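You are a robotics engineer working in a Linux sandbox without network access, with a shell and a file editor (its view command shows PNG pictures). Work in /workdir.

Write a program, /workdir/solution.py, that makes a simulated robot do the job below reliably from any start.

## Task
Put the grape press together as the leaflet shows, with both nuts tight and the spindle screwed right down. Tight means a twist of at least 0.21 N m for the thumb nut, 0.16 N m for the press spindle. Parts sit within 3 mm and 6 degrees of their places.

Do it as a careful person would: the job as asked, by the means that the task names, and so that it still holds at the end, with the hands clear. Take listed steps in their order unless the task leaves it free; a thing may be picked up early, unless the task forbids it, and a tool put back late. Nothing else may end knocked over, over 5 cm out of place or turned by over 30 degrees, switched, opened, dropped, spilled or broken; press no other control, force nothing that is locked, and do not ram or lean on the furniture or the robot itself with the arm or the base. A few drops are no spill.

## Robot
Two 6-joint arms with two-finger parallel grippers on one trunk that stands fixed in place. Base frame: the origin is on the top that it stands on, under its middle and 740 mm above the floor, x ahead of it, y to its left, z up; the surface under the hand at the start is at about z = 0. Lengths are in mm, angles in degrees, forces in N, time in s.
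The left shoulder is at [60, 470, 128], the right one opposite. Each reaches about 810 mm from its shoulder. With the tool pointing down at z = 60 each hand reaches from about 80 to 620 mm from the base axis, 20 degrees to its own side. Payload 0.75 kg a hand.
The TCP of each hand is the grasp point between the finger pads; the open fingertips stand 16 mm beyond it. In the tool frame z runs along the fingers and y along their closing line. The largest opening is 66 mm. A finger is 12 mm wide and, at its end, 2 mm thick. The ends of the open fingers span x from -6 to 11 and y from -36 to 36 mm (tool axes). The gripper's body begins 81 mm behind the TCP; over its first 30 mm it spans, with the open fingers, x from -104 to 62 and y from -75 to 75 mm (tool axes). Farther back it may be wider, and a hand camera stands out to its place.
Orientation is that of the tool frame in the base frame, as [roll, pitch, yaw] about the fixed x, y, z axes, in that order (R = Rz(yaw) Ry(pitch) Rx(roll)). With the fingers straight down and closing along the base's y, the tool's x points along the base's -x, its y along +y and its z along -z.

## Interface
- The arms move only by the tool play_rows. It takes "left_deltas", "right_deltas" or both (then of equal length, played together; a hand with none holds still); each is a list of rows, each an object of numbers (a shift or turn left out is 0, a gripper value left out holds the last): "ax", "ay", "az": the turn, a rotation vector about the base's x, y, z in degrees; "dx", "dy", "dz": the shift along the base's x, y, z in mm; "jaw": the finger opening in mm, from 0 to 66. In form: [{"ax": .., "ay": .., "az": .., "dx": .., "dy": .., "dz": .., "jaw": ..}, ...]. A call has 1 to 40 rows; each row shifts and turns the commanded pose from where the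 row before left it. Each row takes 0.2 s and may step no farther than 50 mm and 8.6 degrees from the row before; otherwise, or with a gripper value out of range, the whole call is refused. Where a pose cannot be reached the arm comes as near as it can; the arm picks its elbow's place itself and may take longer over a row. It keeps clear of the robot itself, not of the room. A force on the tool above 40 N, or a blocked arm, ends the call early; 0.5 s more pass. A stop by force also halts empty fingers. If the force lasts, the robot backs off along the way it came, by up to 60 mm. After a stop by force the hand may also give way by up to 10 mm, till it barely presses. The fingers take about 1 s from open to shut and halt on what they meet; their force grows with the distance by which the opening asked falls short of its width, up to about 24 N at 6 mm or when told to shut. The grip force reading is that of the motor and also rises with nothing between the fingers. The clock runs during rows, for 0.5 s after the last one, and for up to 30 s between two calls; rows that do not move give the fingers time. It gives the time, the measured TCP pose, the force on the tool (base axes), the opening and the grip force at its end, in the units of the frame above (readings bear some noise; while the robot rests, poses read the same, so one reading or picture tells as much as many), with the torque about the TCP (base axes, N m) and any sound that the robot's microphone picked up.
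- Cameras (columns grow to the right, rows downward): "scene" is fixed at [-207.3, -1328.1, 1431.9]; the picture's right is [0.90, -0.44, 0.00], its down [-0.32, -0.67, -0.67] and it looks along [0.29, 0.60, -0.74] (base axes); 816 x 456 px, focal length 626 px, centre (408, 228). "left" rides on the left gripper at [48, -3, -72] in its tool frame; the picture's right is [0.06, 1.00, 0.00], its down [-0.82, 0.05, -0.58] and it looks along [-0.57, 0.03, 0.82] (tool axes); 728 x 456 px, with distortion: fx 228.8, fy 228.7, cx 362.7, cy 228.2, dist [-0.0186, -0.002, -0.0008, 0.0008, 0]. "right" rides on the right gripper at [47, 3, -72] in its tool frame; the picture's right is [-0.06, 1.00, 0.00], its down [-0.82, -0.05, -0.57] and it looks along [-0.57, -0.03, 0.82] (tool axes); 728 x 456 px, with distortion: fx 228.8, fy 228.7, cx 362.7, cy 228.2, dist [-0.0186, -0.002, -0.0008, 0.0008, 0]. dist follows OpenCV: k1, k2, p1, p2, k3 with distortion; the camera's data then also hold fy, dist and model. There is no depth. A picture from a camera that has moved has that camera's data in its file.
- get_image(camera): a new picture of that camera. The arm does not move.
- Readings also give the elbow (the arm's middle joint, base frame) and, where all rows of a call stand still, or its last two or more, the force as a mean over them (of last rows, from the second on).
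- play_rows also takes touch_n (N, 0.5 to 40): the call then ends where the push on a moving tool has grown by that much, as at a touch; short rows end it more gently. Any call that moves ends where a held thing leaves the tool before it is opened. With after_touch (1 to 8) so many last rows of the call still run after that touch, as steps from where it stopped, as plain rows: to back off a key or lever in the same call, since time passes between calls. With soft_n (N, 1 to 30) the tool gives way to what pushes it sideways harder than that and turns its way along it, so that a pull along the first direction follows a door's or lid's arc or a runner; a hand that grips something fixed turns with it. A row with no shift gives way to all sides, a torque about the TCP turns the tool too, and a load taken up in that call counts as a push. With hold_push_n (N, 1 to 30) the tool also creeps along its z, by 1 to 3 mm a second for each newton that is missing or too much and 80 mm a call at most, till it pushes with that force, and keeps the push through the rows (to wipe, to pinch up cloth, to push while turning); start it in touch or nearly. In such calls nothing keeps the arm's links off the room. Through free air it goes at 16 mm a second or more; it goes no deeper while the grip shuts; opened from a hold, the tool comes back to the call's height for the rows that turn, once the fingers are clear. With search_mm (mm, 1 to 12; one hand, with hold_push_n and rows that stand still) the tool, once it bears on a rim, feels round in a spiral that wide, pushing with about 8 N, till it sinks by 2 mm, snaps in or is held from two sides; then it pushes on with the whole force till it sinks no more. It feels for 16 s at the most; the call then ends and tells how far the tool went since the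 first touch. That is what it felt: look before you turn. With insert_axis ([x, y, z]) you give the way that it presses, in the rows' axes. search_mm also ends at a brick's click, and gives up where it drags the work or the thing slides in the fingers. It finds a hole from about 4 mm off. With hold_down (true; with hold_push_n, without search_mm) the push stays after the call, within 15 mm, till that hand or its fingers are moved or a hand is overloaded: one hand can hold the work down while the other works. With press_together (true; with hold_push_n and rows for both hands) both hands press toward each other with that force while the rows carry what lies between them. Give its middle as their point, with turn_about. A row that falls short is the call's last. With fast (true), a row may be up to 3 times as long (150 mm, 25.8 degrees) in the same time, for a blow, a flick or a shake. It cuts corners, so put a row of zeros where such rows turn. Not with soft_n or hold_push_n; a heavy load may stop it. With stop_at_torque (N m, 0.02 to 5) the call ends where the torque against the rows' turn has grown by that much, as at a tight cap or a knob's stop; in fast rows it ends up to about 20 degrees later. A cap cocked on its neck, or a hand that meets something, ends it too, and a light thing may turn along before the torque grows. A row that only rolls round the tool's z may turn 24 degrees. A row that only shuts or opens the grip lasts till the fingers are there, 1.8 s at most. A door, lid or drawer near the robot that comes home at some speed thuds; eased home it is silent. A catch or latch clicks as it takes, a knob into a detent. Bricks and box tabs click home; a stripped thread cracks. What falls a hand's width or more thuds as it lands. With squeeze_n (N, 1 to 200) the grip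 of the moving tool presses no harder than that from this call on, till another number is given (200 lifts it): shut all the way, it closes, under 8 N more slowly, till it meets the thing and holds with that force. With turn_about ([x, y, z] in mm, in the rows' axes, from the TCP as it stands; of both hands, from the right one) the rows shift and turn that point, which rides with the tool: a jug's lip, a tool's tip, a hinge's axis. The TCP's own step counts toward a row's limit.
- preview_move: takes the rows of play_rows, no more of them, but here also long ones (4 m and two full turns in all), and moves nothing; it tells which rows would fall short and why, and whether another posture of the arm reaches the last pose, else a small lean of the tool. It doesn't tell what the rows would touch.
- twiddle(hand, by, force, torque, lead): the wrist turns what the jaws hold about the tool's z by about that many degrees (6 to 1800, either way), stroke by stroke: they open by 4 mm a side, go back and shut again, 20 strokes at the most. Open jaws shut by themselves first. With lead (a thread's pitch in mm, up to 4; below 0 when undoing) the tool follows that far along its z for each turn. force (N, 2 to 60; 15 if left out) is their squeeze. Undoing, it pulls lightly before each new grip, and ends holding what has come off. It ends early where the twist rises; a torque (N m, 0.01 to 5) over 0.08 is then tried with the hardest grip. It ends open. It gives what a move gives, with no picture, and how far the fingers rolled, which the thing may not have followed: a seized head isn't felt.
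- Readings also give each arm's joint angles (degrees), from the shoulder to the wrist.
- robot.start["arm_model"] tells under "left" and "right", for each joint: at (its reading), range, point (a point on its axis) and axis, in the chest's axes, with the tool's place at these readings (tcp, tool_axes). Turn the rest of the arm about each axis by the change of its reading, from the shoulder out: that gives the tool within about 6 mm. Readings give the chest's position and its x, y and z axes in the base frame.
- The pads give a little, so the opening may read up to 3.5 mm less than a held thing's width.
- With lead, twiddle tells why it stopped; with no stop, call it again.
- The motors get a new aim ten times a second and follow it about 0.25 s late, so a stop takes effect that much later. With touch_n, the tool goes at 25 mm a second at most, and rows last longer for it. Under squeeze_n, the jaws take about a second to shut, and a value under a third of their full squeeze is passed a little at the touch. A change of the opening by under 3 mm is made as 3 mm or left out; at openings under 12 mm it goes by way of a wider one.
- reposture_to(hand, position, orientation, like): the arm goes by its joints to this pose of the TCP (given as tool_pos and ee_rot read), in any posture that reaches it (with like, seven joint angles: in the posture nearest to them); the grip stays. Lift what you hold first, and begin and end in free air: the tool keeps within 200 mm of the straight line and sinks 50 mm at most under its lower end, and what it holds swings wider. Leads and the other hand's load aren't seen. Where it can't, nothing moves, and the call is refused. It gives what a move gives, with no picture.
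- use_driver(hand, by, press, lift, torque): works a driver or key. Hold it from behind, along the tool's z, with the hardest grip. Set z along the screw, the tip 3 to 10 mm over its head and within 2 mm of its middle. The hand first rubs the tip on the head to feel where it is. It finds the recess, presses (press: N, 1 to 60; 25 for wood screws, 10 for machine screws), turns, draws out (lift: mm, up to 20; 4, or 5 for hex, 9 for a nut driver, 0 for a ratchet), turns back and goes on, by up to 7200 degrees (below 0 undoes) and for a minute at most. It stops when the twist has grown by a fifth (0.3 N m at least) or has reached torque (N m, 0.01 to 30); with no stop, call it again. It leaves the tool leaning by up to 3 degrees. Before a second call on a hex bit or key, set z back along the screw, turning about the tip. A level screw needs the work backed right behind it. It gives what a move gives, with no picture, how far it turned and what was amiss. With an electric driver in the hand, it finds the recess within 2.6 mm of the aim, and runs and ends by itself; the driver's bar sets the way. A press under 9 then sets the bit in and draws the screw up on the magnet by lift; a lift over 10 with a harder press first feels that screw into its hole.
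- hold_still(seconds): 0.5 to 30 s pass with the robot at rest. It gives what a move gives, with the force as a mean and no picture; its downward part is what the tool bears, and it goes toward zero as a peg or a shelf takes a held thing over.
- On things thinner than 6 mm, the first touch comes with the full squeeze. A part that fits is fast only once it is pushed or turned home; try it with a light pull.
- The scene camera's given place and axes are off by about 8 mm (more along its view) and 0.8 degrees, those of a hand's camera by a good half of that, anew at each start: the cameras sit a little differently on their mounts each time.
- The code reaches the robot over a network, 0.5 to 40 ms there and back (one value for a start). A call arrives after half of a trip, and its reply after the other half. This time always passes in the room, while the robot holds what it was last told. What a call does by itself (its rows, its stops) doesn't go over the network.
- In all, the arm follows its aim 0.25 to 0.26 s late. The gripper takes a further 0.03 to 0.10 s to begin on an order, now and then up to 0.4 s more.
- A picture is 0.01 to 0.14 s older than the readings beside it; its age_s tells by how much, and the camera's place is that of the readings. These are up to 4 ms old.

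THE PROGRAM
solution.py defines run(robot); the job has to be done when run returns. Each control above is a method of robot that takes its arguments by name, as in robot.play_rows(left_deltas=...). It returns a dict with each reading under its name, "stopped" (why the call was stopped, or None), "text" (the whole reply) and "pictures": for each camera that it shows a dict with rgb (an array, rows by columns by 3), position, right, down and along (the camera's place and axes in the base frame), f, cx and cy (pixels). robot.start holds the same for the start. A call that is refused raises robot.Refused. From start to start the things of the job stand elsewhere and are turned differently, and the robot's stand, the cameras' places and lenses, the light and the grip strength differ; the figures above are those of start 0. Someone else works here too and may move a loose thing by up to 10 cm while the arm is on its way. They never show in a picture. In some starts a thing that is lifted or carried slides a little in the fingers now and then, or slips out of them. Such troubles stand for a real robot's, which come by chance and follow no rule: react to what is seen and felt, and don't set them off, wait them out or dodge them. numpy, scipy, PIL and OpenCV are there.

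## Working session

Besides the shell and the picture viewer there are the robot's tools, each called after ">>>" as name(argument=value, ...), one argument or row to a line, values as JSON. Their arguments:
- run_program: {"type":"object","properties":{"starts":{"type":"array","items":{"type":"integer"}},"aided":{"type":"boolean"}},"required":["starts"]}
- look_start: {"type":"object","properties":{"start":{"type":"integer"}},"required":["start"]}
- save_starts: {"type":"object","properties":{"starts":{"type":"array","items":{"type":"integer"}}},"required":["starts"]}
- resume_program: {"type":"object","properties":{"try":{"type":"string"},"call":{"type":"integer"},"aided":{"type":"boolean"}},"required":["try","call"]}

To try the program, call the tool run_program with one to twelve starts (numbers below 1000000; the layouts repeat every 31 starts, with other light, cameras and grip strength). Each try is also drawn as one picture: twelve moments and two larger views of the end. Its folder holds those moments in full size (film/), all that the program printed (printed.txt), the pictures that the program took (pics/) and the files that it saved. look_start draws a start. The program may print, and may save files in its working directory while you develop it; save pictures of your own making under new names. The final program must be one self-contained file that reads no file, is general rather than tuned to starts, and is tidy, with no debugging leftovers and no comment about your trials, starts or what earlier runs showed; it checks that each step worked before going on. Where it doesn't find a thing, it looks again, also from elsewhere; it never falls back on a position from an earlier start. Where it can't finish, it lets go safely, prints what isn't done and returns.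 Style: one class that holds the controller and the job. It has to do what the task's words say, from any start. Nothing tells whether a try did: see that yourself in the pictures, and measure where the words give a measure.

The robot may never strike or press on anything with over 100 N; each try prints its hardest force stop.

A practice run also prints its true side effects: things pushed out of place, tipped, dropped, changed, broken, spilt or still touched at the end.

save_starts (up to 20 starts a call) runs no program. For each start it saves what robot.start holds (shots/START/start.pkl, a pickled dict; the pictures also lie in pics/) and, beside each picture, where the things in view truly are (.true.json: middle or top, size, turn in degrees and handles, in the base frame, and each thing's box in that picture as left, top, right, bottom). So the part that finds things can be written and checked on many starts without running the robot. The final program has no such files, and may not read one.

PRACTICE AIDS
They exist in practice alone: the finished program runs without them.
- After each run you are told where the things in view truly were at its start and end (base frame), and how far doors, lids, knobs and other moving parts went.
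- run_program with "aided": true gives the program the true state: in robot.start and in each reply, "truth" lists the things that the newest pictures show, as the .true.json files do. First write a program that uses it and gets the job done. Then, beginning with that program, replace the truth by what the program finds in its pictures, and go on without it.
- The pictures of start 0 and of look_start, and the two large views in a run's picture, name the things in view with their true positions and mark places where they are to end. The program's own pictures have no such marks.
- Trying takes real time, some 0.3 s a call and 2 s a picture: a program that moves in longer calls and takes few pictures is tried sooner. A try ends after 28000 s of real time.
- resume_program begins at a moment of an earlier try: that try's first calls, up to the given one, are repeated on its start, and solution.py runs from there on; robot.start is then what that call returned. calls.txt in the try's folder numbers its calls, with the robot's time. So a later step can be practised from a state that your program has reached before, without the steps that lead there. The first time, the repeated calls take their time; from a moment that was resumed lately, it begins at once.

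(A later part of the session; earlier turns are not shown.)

```bash
cd /workdir/src; cat h_handle.py
```

```text
    # ------------------------------------------------------------ planning a grasp

    def headroom(self, thing, pose, depth):
        """How far a thing has to be over this pose to be well clear of all around it."""
        rises = np.arange(depth + 22, depth + 130, 8.0)
        free = room(np.array([shift(z=rise) @ pose for rise in rises]), skin(thing.shape.solids), self.solids([thing])) > 14
        return rises[free.argmax()] if free.any() else rises[-1]

    def effort(self, arm, tool, width, depth, rise, solids):
        """How awkward it is to have the tool here, to draw it back and to lift it; infinite if it cannot be done."""
        poses = [tool, shift(z=depth + 8) @ tool, tool @ shift(z=-30), shift(z=rise) @ tool]
        postures = []
        for pose, give in zip(poses, (0, 0, 4, (rise - depth) / 7)):
            postures.append(self.posture(arm, pose, give))
            if postures[-1] is None:
                return np.inf
        balls, postures = hand_balls(width + 8), np.array(postures)
        poses = np.array(poses + [tool @ shift(z=-15), shift(z=rise / 2) @ tool])
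        space = min(room(poses, balls, solids, table=False).min(), room(tool, balls[balls[:, 2] < -20], []),
                    room(links(arm.side, postures)[0], FOREARM_BALLS, solids).min() - 8)
        if space < 1.5 or room(tool, balls, []) < 0:
            return np.inf
        strain = max(0, 14 - joint_room(arm.side, postures[:2]).min()) / 6 + abs(postures[0, 3]) / 60 + abs(postures[0, 5]) / 200
        return strain + max(0, 58 - postures[0, 2]) / 25 + max(0, 10 - space) / 2.5

    def efforts(self, thing, places, keys=None, crowd=()):
        """For each arm and grasp, or for those given: the least effort of having the thing at one of the places,
        with its turn and that place. The crowd are solids that are only thought to be there."""
        table, turns = {}, symmetries(thing.shape)
        for place, arm in product(places, self.arms.values()):
            pose = seat_of(place)
            numbers = [number for number, hold in enumerate(thing.shape.grasps)
                       if (keys is None or (arm.side, number) in keys) and (place.base is None or hold.cost < MAKESHIFT)]
            if not numbers or apart(pose, SHOULDER[arm.side]) > 860:
                continue
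            rise = self.headroom(thing, pose, place.depth)
            solids = [solid for solid in [*self.obstacles(arm, [thing]), *crowd] if gaps(pose[None, :3, 3], [solid], 400)[0] < 400]
            for number, turn in product(numbers, turns):
                hold = thing.shape.grasps[number]
                cost = self.effort(arm, pose @ turn @ hold.pose, hold.width, place.depth, rise, solids) + hold.cost / 2
                if cost < table.get((arm.side, number), [np.inf])[0]:
                    table[arm.side, number] = cost, turn, place
        return table

    def pair(self, thing, picks, places):
        """The easiest way to take the thing to a place with one grasp, or None. Grasps that were tried on it count less."""
        costs = {key: picks[key][0] + places[key][0] + 2 * thing.tried.count(key) for key in picks if key in places}
        if not costs:
            return None
        key = min(costs, key=costs.get)
        hold, first, (placing, final, place) = thing.shape.grasps[key[1]], picks[key][1], places[key]
        return Record(arm=self.arms[key[0]], key=key, thing=thing, turn=first @ inverse(final), hold=final @ hold.pose,
                      width=hold.width, place=place, cost=costs[key], placing=placing, picks=picks)

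    def grounded(self, thing):
        """The thing's pose, but right on the table if that is where it lies."""
        ground = thing.pose @ inverse(thing.rest)
        return level(ground) @ thing.rest if thing.base is None and abs(ground[2, 3]) < 9 and tilt(ground) < 6 else thing.pose

    def sunk(self, thing):
        """How deep a loose thing may stand in another."""
        return 0 if abs((self.grounded(thing) @ inverse(thing.rest))[2, 3]) < 1 else 22

    def picks(self, thing):
        return self.efforts(thing, [target(None, self.grounded(thing), self.sunk(thing))])

    def slots(self):
        return [target(rack, slot, 19.5) for rack in self.named("rack") for slot in SLOTS]

    def pockets(self):
        return [target(self.pan, seat, RING_TOP - FLOOR) for seat in POCKETS]

    def vacant(self, thing, places, margin=1):
        """Those of the places that nothing else of the thing's kind is in the way of."""
        others = self.solids([other for other in self.things if other is thing or other.shape is not thing.shape])
        return [place for place in places if room(seat_of(place), skin(thing.shape.solids), others, table=False) > margin]

    def resting_places(self, thing, sides):
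        """Places where the thing can be put down for a while in reach of these arms, the best first."""
        slots = self.vacant(thing, self.slots()) if thing.shape is STAVE else []
        slots.sort(key=lambda slot: apart(seat_of(slot), thing.pose))
        if slots and len(sides) == 1:
            return slots
        yaws = np.arange(0, 360 if thing.shape is SPINDLE else thing.shape.period or 1, 30)
        spots = [(x, y) for x, y in product(range(130, 540, 20), range(-450, 451, 20))
                 if all(220 < length(np.subtract((x, y), SHOULDER[side][:2, 3])) < 740 for side in sides)]
        poses = np.array([shift(x, y) @ about(2, yaw) @ rest_of(thing.shape) for (x, y), yaw in product(spots, yaws)])
        space = room(poses, skin(thing.shape.solids)[::5], self.solids([thing]) + ROBOT, table=False)
        reach = np.max([np.abs(length(poses[:, :2, 3] - SHOULDER[side][:2, 3]) - 420) for side in sides], axis=0)
        order = np.argsort(reach / 6 - np.minimum(space, 60) + self.random.uniform(0, 30, len(poses)))
        return slots + [target(None, pose, 0) for pose in poses[order[space[order] > 14][:120]]]

    def stopover(self, thing, picks, places):
        """A plan that sets the thing down where a second grasp can take it on to its place, or else where it lies freer."""
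        plans, spare = [], []
        for stop in self.resting_places(thing, {side for side, _ in [*picks, *places]}) if picks and places else ():
            if first := self.pair(thing, picks, self.efforts(thing, [stop], picks)):
                second = self.pair(thing, self.efforts(thing, [stop], places), places)
                first.cost += second.cost if second else 20
                (plans if second else spare).append(first)
            if len(plans) == 4:
                break
        return min(plans or spare[:1], key=lambda plan: plan.cost, default=None)

    def plan(self, thing, options):
        """How to take the thing to one of these places, or to a stopover if that is much easier; None if there is no way."""
        picks, places = self.picks(thing), self.efforts(thing, options)
        direct = self.pair(thing, picks, places)
        if direct and direct.cost < 8:
            return direct
        detour = self.stopover(thing, picks, places)
        return detour if not direct or detour and detour.cost < direct.cost - 1 else direct

    # ------------------------------------------------------------ taking hold and letting go

    def inspect(self, arm, thing, tool):
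        """Looks at a thing from just behind where the tool is or will be; tells whether the thing is there."""
        spot, turn, solids = carry(tool, PAD), shift(*-tool[:3, 3]) @ tool, self.obstacles(arm)
        for distance in np.arange(140, 260, 20) + 0.25 * np.ptp(thing.shape.edges[:, :3], axis=0).max():
            joints = self.posture(arm, camera_on(spot, distance, turn), 14)
            if joints is not None and self.clearance(arm, joints, solids) > 14:
                break
        else:
            joints = self.vantage(arm, spot, 220)
        self.travel(arm, joints)
        view = self.view(self.snap(arm))
        if thing.base is None:
            return self.observe(view, thing, 8, 10)
        if not self.observe(view, thing.base, 3 if thing.base is self.pan else 8, 8) and thing.base is not self.pan:
            return False
        return self.behold_member(view, thing, thing.pose)

    def fit_member(self, view, thing, guess, spread, tries):
        """Fits a thing that stands in or on another. The spindle may have turned any way."""
        result = best_fit(view, thing.shape, guess, spread, tries, self.solids([thing]))
        if thing.shape is SPINDLE and result is not NO_FIT and (turn := bar_turn(view, result.pose)) is not None:
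            if abs(turn) > 4:
                turn += twist(inverse(guess) @ result.pose)[5]
                result = best_fit(view, SPINDLE, guess @ about(2, turn), spread, tries, self.solids([thing]))
            result.match *= 1.25   # the knobs vouch for it
        return result

    def behold_member(self, view, thing, seat):
        """Tells whether a thing is seen at its seat, or a little above it, and betters its pose."""
        play, turn, tries = (2, 10, 6) if thing.shape.thread else (1, 2, 4)
        results = [(self.fit_member(view, thing, shift(z=rise) @ seat, (play, play, play + rise / 7, 2, 2, turn), tries), rise)
                   for rise in ((0,) if thing.firm else (0, 6, 13))]
        result, _ = max(results, key=lambda item: item[0].match - 0.06 * (item[1] > 0))
        if result.match > 0.42:
            thing.pose = result.pose
        return result.match > 0.42

    def backed_off(self, arm, tool, thing):
        """The joints with the tool drawn back along itself till the fingers are clear of the thing."""
        poses = np.array([tool @ shift(z=-back) for back in range(20, 70, 6)])
        free = room(poses, hand_balls(round(arm.gap)), placed(thing.pose, thing.shape.solids), table=False) > 11
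        for pose in poses[free.argmax() if free.any() else -1::-1]:
            if (joints := self.posture(arm, pose, 10)) is not None:
                return joints
        raise Setback("the hand cannot draw back")

    def approach(self, arm, thing, hold, width):
        """Brings the open fingers to just short of the thing."""
        tool, solids = thing.pose @ hold, self.obstacles(arm, [thing])
        self.set_jaw(arm, next((width + more for more in (18, 14, 11) if room(tool, hand_balls(width + more), solids, table=False) > 4
                                and room(self.grounded(thing) @ hold, hand_balls(width + more), []) > 0.5), width + 8))
        before = self.backed_off(arm, tool, thing)
        self.travel(arm, before)
        self.settle(arm, before, 2.0)

    def last_look(self, arm, thing):
        """Tells whether the thing is still before the fingers, and betters its pose."""
        result = best_fit(self.view(self.snap(arm)), thing.shape, thing.pose, (1.5, 1.5, 1, 0.7, 0.7, 1.5), 6, self.solids([thing]),
                          enough=0.55)
        if there := result.match > 0.42:
            thing.pose = result.pose
        return there

    def reach_round(self, arm, thing, hold):
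        """Puts the open fingers round the thing; gives the joints that they came from."""
        tool, before = thing.pose @ hold, arm.joints
        goal = self.reaching(arm, tool, 3)
        self.glide(arm, goal, 8)
        self.settle(arm, goal, 1.3)
        if length(carry(self.tool(arm), PAD) - carry(tool, PAD)) > 4.5:
            self.glide(arm, before)
            self.search(thing)
            raise Setback(f"the fingers did not get round the {thing.name}")
        return before

    def holds(self, arm):
        return arm.width - 5.5 < arm.gap < arm.width + 4

    def pick(self, plan):
        arm, thing = plan.arm, plan.thing
        thing.tried.append(plan.key)
        thing.rest, thing.pose = thing.rest @ plan.turn, (expected := thing.pose @ plan.turn)
        for _ in range(2):
            if not self.inspect(arm, thing, thing.pose @ plan.hold):
                self.search(thing)
            if apart(thing.pose, expected) > 15 or length(twist(inverse(expected) @ thing.pose)[3:]) > 12:
                raise Setback(f"the {thing.name} has moved")
            self.approach(arm, thing, plan.hold, plan.width)
            if self.last_look(arm, thing):
                break
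        before = self.reach_round(arm, thing, plan.hold)
        off = twist(shift(*-PAD) @ inverse(self.tool(arm)) @ thing.pose @ plan.hold @ shift(*PAD))
        arm.width = plan.width
        self.relax(arm)
        self.set_jaw(arm, 0)
        if not self.holds(arm):
            self.set_jaw(arm, min(plan.width + 10, WIDE))
            self.glide(arm, before)
            self.search(thing)
            raise Setback(f"the grip on the {thing.name} failed")
        rise = self.headroom(thing, thing.pose, self.sunk(thing))
        off *= (1, 0, 1, thing.shape is SPINDLE, 1, 0)
        arm.grip = arm.first_grip = shift(*PAD) @ frame(off[:3], off[3:]) @ shift(*-PAD) @ inverse(plan.hold)
        arm.held, thing.base = thing, None
        start = self.tool(arm) @ arm.grip
        if not self.glide(arm, self.carrying(arm, start, rise, rise / 4), 9):
            raise Setback(f"the {thing.name} did not come free")
        self.lift_off(arm, target(None, start, rise + (5 if self.laden(arm) else -10)))

    def release(self, arm):
        thing = arm.held
        thing.pose = self.tool(arm) @ arm.grip
        self.relax(arm)
        self.set_jaw(arm, arm.width + 8)
        arm.held = None
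        self.glide(arm, self.backed_off(arm, self.tool(arm), thing), 8)

    # ------------------------------------------------------------ putting a part in its place

    def carrying(self, arm, pose, height, give=3.0):
        """The joints that have the held thing so high over this pose."""
        joints = self.posture(arm, shift(z=height) @ pose @ inverse(arm.grip), give, arm.grip[:3, 3])
        if joints is None:
            raise Setback(f"the place for the {arm.held.name} is out of reach")
        return joints

    def in_hand(self, arm, view):
        """Fits the held thing in the hand's own picture."""
        tool, thing = self.tool(arm), arm.held
        spread = np.array((2, 0.8, 1.5, 5 if thing.name in ("spindle", "hoop") else 1.5, 3, 1.5))
        pivot, others = inverse(arm.first_grip) @ shift(*PAD), self.solids([thing])
        result = best_fit(view, thing.shape, tool @ arm.first_grip, spread, 4, others, pivot)
        if result.match < 0.62:
            slid = best_fit(view, thing.shape, tool @ arm.grip, spread * (3, 1, 4, 2, 3, 1), 25, others, pivot)
            if slid.match > result.match + 0.1:
                result, arm.first_grip = slid, inverse(tool) @ slid.pose
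        if result.match < 0.35:
            result = Record(pose=tool @ arm.grip, frame=tool @ arm.grip @ pivot, doubt=np.diag(np.square(2 * spread)))
        return result

    def behold_base(self, view, base, thing, doubt, tries, others=()):
        """Fits the base that a held thing is over. For a nut the stud is fitted too, as the whole press places it too roughly."""
        result = self.behold(view, base, doubt, tries, others)
        if thing.shape is NUT:
            end = about(2, 180 * (carry(inverse(base.pose), thing.pose[:3, 3])[0] < 0))
            stud = best_fit(view, STUD, (result or base).pose @ end, (2.5, 2.5, 1, 0.3, 0.3, 0.7), 12,
                            [*placed(thing.pose, NUT.solids), *others], shift(POST_RADIUS, 0, STUD_TOP), 0.8)
            if stud.match > 0.55 and stud.share > 0.4:
                result, stud.pose = stud, stud.pose @ end
        return result

    def sight(self, arm, base):
        """Sees how the held thing sits in the fingers and where its base is; tells whether the base was seen."""
        if not self.holds(arm):
            raise Setback(f"the {arm.held.name} slipped out of the fingers")
        view, thing, watcher = self.view(self.snap(arm)), arm.held, self.other(arm)
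        part = self.in_hand(arm, view)
        thing.pose = part.pose
        own = base and (self.behold_base(view, base, thing, 3, 4) or self.behold_base(view, base, thing, 10, 20))
        if own:
            self.relocate(base, own.pose)
        if base and watcher.watching:
            view, hand = self.view(self.snap(watcher)), self.other_arm(watcher)
            if again := self.behold_base(view, base, thing, 12, 12, hand):
                own = own or Record(pose=base.pose, frame=base.pose, doubt=np.diag(np.square((6, 6, 4, 1, 1, 1))))
                change = again.pose @ inverse(base.pose)
                seen = best_fit(view, thing.shape, change @ thing.pose, (7, 7, 7, 3, 8, 3), 24,
                                placed(change, self.solids([thing]) + hand), inverse(arm.grip) @ shift(*PAD))
                if seen.match > 0.5:
                    thing.pose, pose = fused(part, own, seen, again, view.eye)
                    arm.first_grip = inverse(self.tool(arm)) @ thing.pose
                    self.relocate(base, pose)
        arm.grip = inverse(self.tool(arm)) @ thing.pose
        return base is None or own is not None

    def dip_per_mm(self, arm):
        return np.degrees(1 / apart(self.tool(arm) @ arm.grip, SHOULDER[arm.side]))

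    def line_up(self, arm, joints):
        """Gets the held thing a few mm over where these joints have it, so that the shoulder alone can dip it there.

        Gives the joints at the end of that dip."""
        tip = arm.grip[:3, 3]
        for attempt in range(12):
            goal = self.spare_wrist(arm, joints, tip, 1.0 if attempt < 3 else 2.5)
            dipped, hover = arm.joints.copy(), goal.copy()
            dipped[1], height = goal[1], (goal[1] - arm.joints[1]) / self.dip_per_mm(arm)
            miss = apart(self.tool(arm, dipped) @ arm.grip, self.tool(arm, goal) @ arm.grip)
            if (goal[3:] == arm.joints[3:]).all() and miss < 0.45 + 0.04 * attempt and 1 < height < 14:
                break
            hover[1] = arm.joints[1] if 3 < height < 12 else goal[1] - 7 * self.dip_per_mm(arm)
            self.play(arm, [hover], learn=True)
        return goal

    def dip(self, arm, angle):
        """Turns the shoulder alone."""
        goal = arm.joints.copy()
        goal[1] = angle
        return self.play(arm, np.linspace(arm.joints, goal, 5)[1:])

    def height_over(self, arm, place):
        return (self.tool(arm) @ arm.grip)[2, 3] - seat_of(place)[2, 3]

    def lift_off(self, arm, place):
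        """Raises the held thing till it is clear over the brink of a place, so that it drags nothing along."""
        for _ in range(4):
            if (gap := self.height_over(arm, place) - place.depth) > 5:
                break
            self.dip(arm, arm.joints[1] - (10 - min(gap, 2)) * self.dip_per_mm(arm))

    def peek(self, arm, place):
        """Holds a nut out of the way, so that the camera sees the stud that it would hide."""
        self.lift_off(arm, place)
        tool = self.tool(arm)
        ray = carry(tool, PAD) - carry(tool, CAMERA)
        aside = np.clip(30 + 30 * length(ray[:2]) / ray[2], 0, 30) * -tool[:2, 0] / length(tool[:2, 0])
        self.glide(arm, self.carrying(arm, shift(*aside) @ seat_of(place), place.depth + 20, 7), 9, rest=True)
        self.sight(arm, place.base)
        self.glide(arm, self.carrying(arm, seat_of(place), place.depth + 13, 5), 9)

    def sight_in(self, arm, place, stray):
        """Lines the held thing up by sight, this far beside its seat; gives the joints that have it at the brink."""
        for _ in range(3):
            before, hides = self.tool(arm), arm.held.shape is NUT
            if hides:
                self.peek(arm, place)
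            else:
                self.sight(arm, place.base)
            goal = self.line_up(arm, self.carrying(arm, shift(*stray) @ seat_of(place), place.depth))
            change = twist(inverse(before @ arm.grip) @ self.tool(arm) @ arm.grip)
            if (hides or length(change[:2]) < 4) and length(change[3:]) < 2 + 2 * hides:
                break
        return goal

    def stir(self, arm, place, goal):
        """Leads the held thing slowly down or up to this height while it wags to and fro, so that its holes find
        their studs and do not jam there. Tells whether it got there."""
        scale, centre = self.dip_per_mm(arm), np.where(np.isin(range(6), (1, 2, 3)), arm.aim, self.idle_aim(arm, arm.joints))
        climb_per_degree = (self.tool(arm, arm.joints + np.eye(6)[4]) - self.tool(arm))[2] @ arm.grip[:, 3]
        ahead, roll = 0.2 + min(0.9, 0.8 / abs(climb_per_degree)), 1.6 * (arm.held.shape is BEAM)
        led = height = self.height_over(arm, place)
        way = np.sign(goal - height)
        for cycle in range(40):
            inside, behind = place.depth - height, max(way * (led - height), 0)
            if way * (height - goal) > 0 or behind > (14 if way > 0 else 7 if inside < 5 else 5):
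                break
            step = way * (3 if way > 0 else np.interp(inside, (-5, -3, 3, 6, 12, 14), (2, 0.9, 0.9, 1.2, 1.2, 3)))
            shares = np.linspace(0, 1, 9)[1:, None]
            wags = np.sin(2 * np.pi * (cycle + shares) / (1, 1, 1, 1, 2.5, 0.7))
            sizes = (min(5 + 1.5 * behind, 14) * scale, 0, 0, 0, ahead, roll * np.clip(inside / 3, 1, 2))
            self.send(arm, centre + wags * sizes - shares * np.eye(6)[1] * step * scale)
            centre[1], led, height = centre[1] - step * scale, led + step, self.height_over(arm, place)
        self.relax(arm)
        return way * (height - goal) > 0

    def slip_over(self, arm, place):
        """Works a nut or the beam over the studs' ends; tells whether it is on. The beam may tip far down over one stud alone."""
        on = place.depth - (20 if arm.held.shape is BEAM else 6.5)
        if not self.stir(arm, place, on):
            if self.height_over(arm, place) < place.depth - 3:
                self.stir(arm, place, place.depth + 6)
            return False
        if arm.held.shape is NUT:   # it may only have slid up in the fingers
            self.sight(arm, None)
        return self.height_over(arm, place) < on + 3 and apart(self.tool(arm) @ arm.grip, seat_of(place)) < 7

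    def enter(self, arm, place):
        """Lines the held thing up over its seat and dips it, again and again, until it goes in."""
        bored = arm.held.shape is NUT or arm.held.shape is BEAM
        for attempt in range(8 if bored else 14):
            if attempt % 4 == 2 and (attempt > 2 or not self.other(arm).watching):
                self.stand_by(arm, place)
            if not bored or self.height_over(arm, place) > place.depth - 2:
                goal = self.sight_in(arm, place, self.random.normal(size=2) * np.clip(0.3 * (attempt - 1), 0, 1.5))
                for push in (-4,) if bored else (7, 12):
                    self.dip(arm, max(goal[1] + push * self.dip_per_mm(arm), arm.joints[1] + 0.12))
                    if entered := self.height_over(arm, place) < place.depth - 4.5:
                        break
            if self.slip_over(arm, place) if bored else entered:
                if self.press_home(arm, place):
                    return
                self.glide(arm, self.carrying(arm, seat_of(place), place.depth + 10, 5), 9)
            self.lift_off(arm, place)
        raise Setback(f"the {arm.held.name} does not go in")

    def press_home(self, arm, place):
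        """Takes the held thing down to its seat; tells whether it got there, as far as the joints can tell."""
        for push in (3, 9):
            start = self.tool(arm) @ arm.grip
            goal = self.carrying(arm, shift(*start[:2, 3] - seat_of(place)[:2, 3]) @ seat_of(place), -push, 6)
            self.glide(arm, self.spare_wrist(arm, goal, arm.grip[:3, 3], 1.2), 5)
            if (height := self.height_over(arm, place)) < 1.5 or height > 25:
                break
        return -6 < height < max(7, place.depth / 3)

    def hover(self, arm, place):
        """Carries the held thing to just over its place."""
        rise = self.headroom(arm.held, seat_of(place), place.depth)
        give = (rise - place.depth) / 5 + 3
        self.travel(arm, self.carrying(arm, seat_of(place), rise, give))
        if not self.sight(arm, place.base):
            self.stand_by(arm, place)
            if not self.sight(arm, place.base):
                place.base.lost = True
                raise Setback(f"the {place.base.name} is not where it was")
        if rise > place.depth + 30:
            self.settle(arm, self.carrying(arm, seat_of(place), rise, give), 2.0, arm.grip[:3, 3])
        if arm.held.shape is not NUT:
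            self.glide(arm, self.carrying(arm, seat_of(place), place.depth + 9, 5), 9)

    def put(self, arm, place):
        thing = arm.held
        self.hover(arm, place)
        if place.depth:
            self.enter(arm, place)
        else:
            self.press_home(arm, place)
        self.release(arm)
        self.other(arm).watching = False
        thing.base, thing.firm, thing.pose = place.base, False, seat_of(place)
        thing.rest = rest_of(thing.shape) if place.base is None else np.eye(4)
```

```bash
cd /workdir/src; cat i_screw.py j_job.py
```

```text
    # ------------------------------------------------------------ screwing

    def stance(self, thing):
        """The arm, the least leaning turn of its tool and the lean with which it can roll over the thing."""
        spot = carry(thing.pose, (0, 0, thing.shape.thread.grip))
        arms = sorted(self.arms.values(), key=lambda arm: apart(thing.pose, SHOULDER[arm.side]))
        for lean, arm, aside in product(range(0, 40, 2), arms, (0, 45, 90)):
            facing = heading(spot - SHOULDER[arm.side][:3, 3])
            turn = pointing(facing - aside * arm.outward, lean) @ about(2, -aside * arm.outward)
            postures = [self.posture(arm, shift(*spot) @ turn @ shift(*-TIPS) @ shift(z=-back))
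                        for back in (0, thing.shape.thread.lift + 8)]
            if all(joints is not None for joints in postures) and postures[0][2] > 52 - lean / 2:
                return arm, turn, lean
        raise Setback(f"the {thing.name} is out of reach")

    def rolled(self, aim, angle, step=8.3):
        """Aims that turn the wrist alone to this angle."""
        return list(np.linspace(aim, np.r_[aim[:5], angle], int(abs(angle - aim[5]) / step) + 2)[1:])

    def wrist_twist(self, arm):
        return np.dot(arm.torque, -links(arm.side, arm.joints)[2][:3, 2])

    def height_on_thread(self, thing):
        return (inverse(self.pan.pose) @ thing.pose)[2, 3] - thing.shape.thread.seat

    def is_down(self, thing):
        """Whether a thing is as far down on its thread as the camera can tell."""
        return self.height_on_thread(thing) < 3.5

    def gauge(self, arm, thing):
        """Sees how far down a thing is on its thread, how it is turned and just where that thread is."""
        view = self.view(self.snap(arm))
        self.observe(view, self.pan, 2)
        result = self.fit_member(view, thing, thing.pose, (2, 2, 3, 0.7, 0.7, 10), 9)
        if result.match < 0.42:
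            raise Setback(f"the {thing.name} is not seen on its thread")
        self.relocate(self.pan, shift(*(result.pose - thing.pose)[:2, 3]) @ self.pan.pose)
        change = twist(inverse(thing.pose) @ result.pose)
        thing.pose = thing.pose @ frame((0, 0, change[2]), (0, 0, change[5]))

    def steady(self, arm, joints, slack):
        """Gets the fingertips to where these joints have them, in height to within slack; tells whether it did."""
        for attempt in range(10):
            if not arm.sure:   # after a stop the aim is unknown, but it is no farther from a free arm than friction allows
                arm.aim = np.clip(arm.aim, *np.sort(arm.joints + self.leads(arm, arm.joints), axis=0))
            tips = carry(self.tool(arm), TIPS)
            off = tips - carry(self.tool(arm, joints), TIPS)
            if attempt > 2 and off[2] > slack + 5:   # the fingers stand on something
                break
            goal = self.spare_wrist(arm, joints, TIPS, 1.5)
            if length(off[:2]) < 2.8 and abs(joints[5] - arm.joints[5]) < 8:
                if abs(off[2]) < slack:
                    return True
                goal = arm.joints.copy()
                goal[2] += np.degrees(off[2] / length(tips[:2] - links(arm.side, goal)[0][:2, 3]))
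            self.play(arm, [goal if joint_room(arm.side, goal) > 0 else joints], learn=True, rest=True)
        return False

    def take_turn(self, arm, thing, turn, first, look):
        """Lets go of a thing that is being screwed and gets ready for a new grip, with the wrist rolled back to about first."""
        thread = thing.shape.thread

        def joints(back):
            rolls = np.arange(first, first + max(thing.shape.period, 1), 2)
            roll = rolls[np.abs((turn @ about(2, rolls))[:, :3, 1] @ thing.pose[:3, 1]).argmin()]
            spot = carry(thing.pose, (0, 0, thread.grip - np.clip(self.height_on_thread(thing) / 2, 0, 2.5)))
            return self.reaching(arm, shift(*spot) @ turn @ about(2, roll) @ shift(*-TIPS) @ shift(z=-back), 4)

        if thread.lift:
            lifted = np.r_[joints(thread.lift)[:5], arm.joints[5]]
            self.play(arm, list(np.linspace(arm.joints, lifted, 4)[1:]) + [lifted] + self.rolled(lifted, joints(0)[5]), jaw=thread.opening)
        else:
            self.send(arm, self.rolled(arm.aim, joints(0)[5]), jaw=thread.opening)
        if look:
            self.gauge(arm, thing)
        if thread.lift:
            self.steady(arm, joints(thread.lift), 6)
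            self.glide(arm, joints(0), 8, rest=True)
        if not self.steady(arm, joints(0), thread.slack + np.clip(self.height_on_thread(thing) / 3, 0, 1.5)):
            raise Setback(f"the fingers did not get round the {thing.name}")

    def wind(self, arm, thing, angle, step, **options):
        """Grips the thing and turns it on till the wrist is at this angle; tells whether nothing stopped it."""
        before = arm.joints[5]
        ran = self.send(arm, self.rolled(arm.aim, angle, step), jaw=0, **options)
        if not self.holds(arm):
            raise Setback(f"the fingers slid off the {thing.name}")
        turned = arm.joints[5] - before
        thing.pose = thing.pose @ frame((0, 0, -turned / 360 * thing.shape.thread.pitch), (0, 0, -turned))
        return ran

    def tighten(self, arm, thing, angle):
        """Turns on in small steps, by the angle and a little farther while the twist is high.

        Tells whether the twist got high enough, or so high that the fingers slip, and gives its peak."""
        twists, tight = [0], thing.shape.thread.tight
        for turned in np.arange(3.5, angle + 10, 3.5):
            self.wind(arm, thing, arm.aim[5] + 3.5, 2)
            twists.append(self.wrist_twist(arm))
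            done = twists[-1] > tight + 0.16 or tight + 0.07 < twists[-2] > twists[-1] - 0.02
            if done or turned > angle - 3 and twists[-1] < tight + 0.03:
                break
        return done, max(twists)

    def screw_down(self, thing):
        """Spins a thing down in wide strokes, and tightens it in short ones once it gets stiff."""
        thread, period = thing.shape.thread, thing.shape.period
        arm, turn, lean = self.stance(thing)
        swing = 90 if period else 115 if lean < 10 else np.degrees(np.arcsin(0.16 / np.sin(np.radians(lean))))
        hold = inverse(thing.pose) @ shift(*carry(thing.pose, (0, 0, thread.grip))) @ turn @ shift(*-TIPS)
        self.make_sure(arm, thing, thing.pose @ hold, 8)
        self.approach(arm, thing, hold, thread.width)
        self.gauge(arm, thing)
        arm.width, middle, unseen, stiff, proofs = thread.width, arm.joints[5], 0, self.is_down(thing), 0
        if not thread.lift:
            self.glide(arm, self.reaching(arm, thing.pose @ hold, 4), 8, rest=True)
        for _ in range(int(thread.turns * 180 / swing) + 16):
            look = stiff or unseen > 400
            self.take_turn(arm, thing, turn, -10 - lean / 4 - period / 2 if stiff else -swing - period / 6, look)
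            unseen = (0 if look else unseen) + 2 * swing
            if stiff:
                done, peak = self.tighten(arm, thing, 35) if self.is_down(thing) else (False, 0)
                stiff, proofs = peak >= thread.tight, (proofs + 1) * done
            else:
                stiff = not self.wind(arm, thing, middle + swing, 6 if self.is_down(thing) else 8.3, stop_at_torque=0.17 + lean / 600)
            if proofs > (lean >= 10):   # leaning fingers rub, which may pass for a twist once
                thing.firm = True
                break
            if stiff:
                self.relax(arm)
        self.relax(arm)
        self.set_jaw(arm, thread.opening)
        self.glide(arm, self.backed_off(arm, self.tool(arm), thing), 8)
        if not thing.firm:
            raise Setback(f"the {thing.name} does not screw down")

    # ------------------------------------------------------------ the job

    def stock_rack(self, rack):
        """Sees which of the rack's staves still stand in it; the others are lost."""
        view = self.view(self.look_at(self.nearest_arm(rack.pose), carry(rack.pose, (0, 0, 60)), 270))
        self.observe(view, rack)
        for stave in self.named("stave"):
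            if stave.base is rack and not self.behold_member(view, stave, stave.pose):
                stave.base, stave.firm, stave.lost = None, False, True

    def search(self, thing):
        """Finds a thing again that was moved or has fallen."""
        if thing is self.pan:
            return self.find_pan_again()
        if thing.base is not None and thing.base is not self.pan and not thing.lost:
            return self.search(thing.base)
        members = [member for member in self.things if member.base is thing]
        looks = [at_rest(self.whole(thing)[1], np.eye(4), 360, RACK.patch)] if members else looks_of(thing.shape)
        arm, thing.lost = self.nearest_arm(thing.pose), True
        shots = []
        for swing in (0, 65, -65):
            with suppress(Setback):
                shots.append(self.look_at(arm, (*thing.pose[:2, 3], 20), 330, swing=swing, lean=10))
        own, pose = self.find(arm, looks, [shots], [thing] + members)
        if own is None and shots and not members:
            own, pose = self.find_stray(thing, shots)
        if own is None:
            own, pose = self.find(arm, looks, self.surveys(arm), [thing] + members)
        if own is None:
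            raise Setback(f"the {thing.name} was not found")
        turn = min(symmetries(thing.shape), key=lambda turn: length(twist(inverse(thing.pose) @ pose @ own.rest @ turn)[3:]))
        self.relocate(thing, pose @ own.rest @ turn)
        thing.base, thing.rest, thing.lost = None, own.rest @ turn, False
        if members:
            self.stock_rack(thing)

    def rise(self, arm):
        """Takes the hand out of a tight spot."""
        if self.clearance(arm, arm.joints, self.obstacles(arm)) < 12:
            self.relax(arm)
            tool = self.tool(arm)
            for way in (50, 35, 20):
                if (joints := self.posture(arm, shift(z=way) @ tool if arm.held else tool @ shift(z=-way), 8)) is not None:
                    self.glide(arm, joints, 8)
                    break

    def set_aside(self, arm):
        """Puts down what the hand holds."""
        thing, options = arm.held, []
        thing.pose = self.tool(arm) @ arm.grip
        for place in self.resting_places(thing, [arm.side])[:15]:
            rise, solids = self.headroom(thing, seat_of(place), place.depth), self.obstacles(arm)
            for turn in symmetries(thing.shape):
                effort = self.effort(arm, seat_of(place) @ inverse(arm.grip @ turn), arm.width, place.depth, rise, solids)
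                options.append((effort + len(options) / 50, place, turn))
        cost, place, turn = min(options, key=lambda option: option[0], default=(np.inf, None, None))
        if cost == np.inf:
            raise Setback(f"there is no place to put the {thing.name} down")
        arm.grip, arm.first_grip = arm.grip @ turn, arm.first_grip @ turn
        self.put(arm, place)

    def recover(self):
        """After a setback: frees the hands and finds what is lost."""
        for arm in self.arms.values():
            arm.watching = False
            if arm.held and not self.holds(arm):
                arm.held.pose, arm.held.lost, arm.held = self.tool(arm) @ arm.grip, True, None
            self.rise(arm)
        for arm in self.arms.values():
            if arm.held:
                self.set_aside(arm)
        for thing in self.things:
            if thing.lost:
                self.search(thing)

    def get_bearings(self):
        """Clears the hands from the middle, takes pictures of the table, and calibrates the arms on the pan."""
        for arm in self.arms.values():
            self.take_aim(arm)
            self.play(arm, np.linspace(arm.joints, arm.joints + (0, -7, 0, 0, 4, 0), 4)[1:])
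        for arm in self.arms.values():
            arm.shots = self.survey(arm, 330)
        self.calibrate()
        leaflets = self.candidates([shot for arm in self.arms.values() for shot in arm.shots[2:]], LEAFLET, self.solids(), 20)
        self.wall = max(self.wall, left_edge(map(self.view, self.arms["left"].shots)) + 30)
        self.unknown[0] = box((100, 800), (-700, 700), (0, 100))
        if leaflets and leaflets[0].match > 0.6:
            self.add("leaflet", LEAFLET, leaflets[0].pose)
            del self.unknown[1]

    def take_stock(self):
        """Finds the next of the things on the table. The block is only in the way, and need not be found."""
        side, name, own = self.wanted[0]
        arm = self.arms[side]
        outlooks = chain((arm.shots, self.other(arm).shots), self.surveys(arm))
        look, pose = self.find(arm, [FULL_RACK] if own is RACK else looks_of(own), outlooks)
        if look is not None:
            thing = self.add(name, own, pose @ look.rest)
            thing.rest, self.wall = look.rest, max(self.wall, carry(pose, look.edges[:, :3])[:, 1].max() + 45)
            for slot in SLOTS if own is RACK else ():
                self.add("stave", STAVE, pose @ slot, thing)
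        elif own is not BLOCK:
            raise Setback(f"the {name} was not found")
        del self.wanted[0]
        if not self.wanted:
            del self.unknown[0]

    def named(self, name):
        return [thing for thing in self.things if thing.name == name]

    def find_pan_again(self):
        """Looks for the pan, with all that is fitted to it, round where it was. Its ring looks alike after a twelfth of a turn."""
        def best_of(places):
            results = [NO_FIT]
            for place in places:
                self.relocate(self.pan, place)
                results.append(self.behold(view, self.pan, 5) or NO_FIT)
            self.relocate(self.pan, old)
            return max(results, key=merit)

        old, views = level(self.pan.pose), []
        loose = joined([(thing.shape, thing.pose) for thing in self.things if self.pan is not thing and self.pan is not thing.base])
        for swing in (0, 60, -60):
            view = self.view(self.look_at(self.nearest_arm(old), carry(old, (0, 0, 60)), 360, swing=swing, lean=10))
            view.distances, views = edge_distances(view, loose), views + [view]
            edges = self.random.choice(visible_edges(self.whole(self.pan)[1], carry(inverse(old), view.eye)), 80)
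            poses = old @ about(2, 14 * self.random.normal(size=30000))
            poses[:, :2, 3] += self.random.normal(size=(30000, 2)) * self.random.uniform(5, 80, (30000, 1))
            if merit(result := best_of([old] + climb(views, edges, poses, self.random, (1, 1, 0.3, 0, 0, 0.7)))) > 0.38:
                self.relocate(self.pan, max(result, best_of([result.pose @ about(2, turn) for turn in (-30, 30)]), key=merit).pose)
                self.pan.lost = False
                return
        raise Setback("the pan was not seen again")

    def bring(self, thing, options):
        """Picks the thing up for one of these places, by way of stopovers if need be; gives the plan."""
        for _ in range(3):
            if (plan := self.plan(thing, options)) is None:
                break
            self.pick(plan)
            if plan.place.base is self.pan:
                return plan
            self.put(plan.arm, plan.place)
        raise Setback(f"no grasp takes the {thing.name} to its place")

    def make_sure(self, arm, thing, tool, slack):
        """Makes sure that a part is on the pan where it is thought to be: from behind the tool, in doubt from other sides."""
        seat = inverse(self.pan.pose) @ thing.pose

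        def sits():
            off = inverse(self.pan.pose @ seat) @ thing.pose
            return seen and length(off[:3, 3]) < slack and tilt(off) < slack + 1

        seen = self.inspect(arm, thing, tool)
        for looker, swing in ((arm, 50), (self.other(arm), 0), (arm, -50)):
            if sits():
                break
            with suppress(Setback):
                if looker is not arm:
                    self.find_pan_again()
                view = self.view(self.look_at(looker, carry(self.pan.pose @ seat, (0, 0, 50)), 230, swing=swing, lean=25))
                seen |= bool(self.observe(view, self.pan, 8, 10)) and self.behold_member(view, thing, self.pan.pose @ seat)
        if not sits():
            thing.base, thing.lost = None, True
            raise Setback(f"the {thing.name} does not sit in its place")
        thing.pose = self.pan.pose @ seat

    def finish(self, plan, slack=3.5):
        """Puts the held part in its place on the pan."""
        self.put(plan.arm, plan.place)
        self.make_sure(plan.arm, plan.thing, self.tool(plan.arm), slack)
        plan.thing.firm = plan.thing.shape.thread is None

    def fit_part(self, name, seat, depth):
        self.finish(self.bring(self.named(name)[0], [target(self.pan, seat, depth)]))

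    def urgency(self, plan):
        """How much sooner than others a pocket should be filled: it may be hard now, or get so once the others are full."""
        crowd = [solid for seat in POCKETS if seat is not plan.place.seat for solid in placed(self.pan.pose @ seat, STAVE.solids)]
        later = min((cost for cost, *_ in self.efforts(plan.thing, [plan.place], plan.picks, crowd).values()), default=20)
        return (2 * max(plan.placing, later) + 6 * (abs(plan.place.seat[1, 3]) < 1)
                + apart(seat_of(plan.place), SHOULDER[plan.arm.side]) / 60 - 1.5 * plan.arm.parked)

    def next_stave(self):
        """The plan for the stave that had best go in next: a stray one, else that for the hardest pocket."""
        racked = [stave for stave in self.unfitted("stave") if stave.base is not None and stave.base is not self.pan]
        for stave in (stave for stave in self.unfitted("stave") if all(stave is not other for other in racked)):
            if plan := self.plan(stave, self.vacant(stave, self.pockets())):
                return plan
        if not racked:
            return None
        tables = [self.efforts(racked[0], [pocket]) for pocket in self.vacant(racked[0], self.pockets())]
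        plans = [[self.pair(stave, picks, places) for places in tables] for stave in racked for picks in [self.picks(stave)]]
        matches = zip(*linear_sum_assignment([[plan.cost if plan else 40 for plan in row] for row in plans]))
        if chosen := [plans[row][column] for row, column in matches if plans[row][column]]:
            return max(chosen, key=self.urgency)
        return next(filter(None, (self.stopover(stave, self.picks(stave), places) for stave in racked for places in tables)), None)

    def fit_stave(self, _):
        if (plan := self.next_stave()) is None:
            raise Setback("no grasp takes a stave to a pocket")
        self.pick(plan)
        if plan.place.base is self.pan:
            self.finish(plan)
        else:
            self.put(plan.arm, plan.place)

    def fit_screw(self, name, holes, top):
        """Screws down the part that is on its thread; if none is, sets one on."""
        thing = max(self.unfitted(name), key=lambda thing: thing.base is self.pan)
        if thing.base is self.pan:
            return self.screw_down(thing)
        start, yaws = thing.shape.thread.start, range(0, thing.shape.period or 1, 15)
        options = [target(self.pan, shift(x, 0, start) @ about(2, yaw), top - start) for x, yaw in product(holes, yaws)]
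        self.finish(self.bring(thing, self.vacant(thing, options)), 6)

    def unfitted(self, name):
        return [thing for thing in self.named(name) if not (thing.base is self.pan and thing.firm)]

    def persist(self, left, step, *details):
        """Repeats a step till nothing is left for it to do, and recovers from its setbacks."""
        in_vain, shaken = 0, False
        while (before := left()) or shaken:
            try:
                if shaken:
                    self.recover()
                shaken = False
                if before:
                    step(*details)
            except (Setback, self.robot.Refused) as setback:
                print(f"Setback: {setback}.")
                shaken = True
            in_vain = 0 if left() < before else in_vain + 1
            if in_vain > MOST_TRIES:
                raise Setback("a step was tried too often")

    def steps(self):
        """The leaflet's steps: the parts' name, how they are fitted and where."""
        return (("drain board", self.fit_part, shift(z=FLOOR), RING_TOP - FLOOR),
                ("stave", self.fit_stave),
                ("hoop", self.fit_part, shift(z=HOOP_SEAT) @ about(2, 15), 14),
                ("pressing plate", self.fit_part, shift(z=PLATE_SEAT), HOOP_SEAT + 18 - PLATE_SEAT),
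                ("beam", self.fit_part, shift(z=BEAM_SEAT), STUD_TOP - BEAM_SEAT),
                ("thumb nut", self.fit_screw, (-POST_RADIUS, POST_RADIUS), STUD_TOP),
                ("spindle", self.fit_screw, (0,), BEAM_SEAT + 28))

    def prepare(self):
        self.persist(lambda: self.pan is None, self.get_bearings)
        self.persist(lambda: len(self.wanted), self.take_stock)

    def assemble(self, steps):
        for name, step, *details in steps:
            self.persist(lambda: len(self.unfitted(name)), step, name, *details)

    def stand_down(self, arm):
        """Lets go of what the hand may still hold, on a free spot or else on what is below, and takes the hand clear."""
        arm.watching = False
        with suppress(Setback, self.robot.Refused):
            self.rise(arm)
            if arm.held and self.holds(arm):
                self.set_aside(arm)
        with suppress(Setback, self.robot.Refused):
            if arm.held and self.holds(arm):
                self.sense(self.robot.play_rows(**{f"{arm.side}_deltas": [{"dz": -10}] * 40}, touch_n=18))
                arm.aim, arm.sure = arm.joints.copy(), False
                self.release(arm)
            arm.held = None
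            self.park(arm)

    def do_job(self):
        try:
            self.prepare()
            self.assemble(self.steps())
        except (Setback, self.robot.Refused):
            print("Giving up.")
        finally:
            for arm in sorted(self.arms.values(), key=lambda arm: arm.parked):
                self.stand_down(arm)
            undone = [name for name, *_ in self.steps() if self.unfitted(name) or not self.named(name)]
            print(f"Not fitted: {', '.join(undone)}." if undone else "The press is put together.")
```

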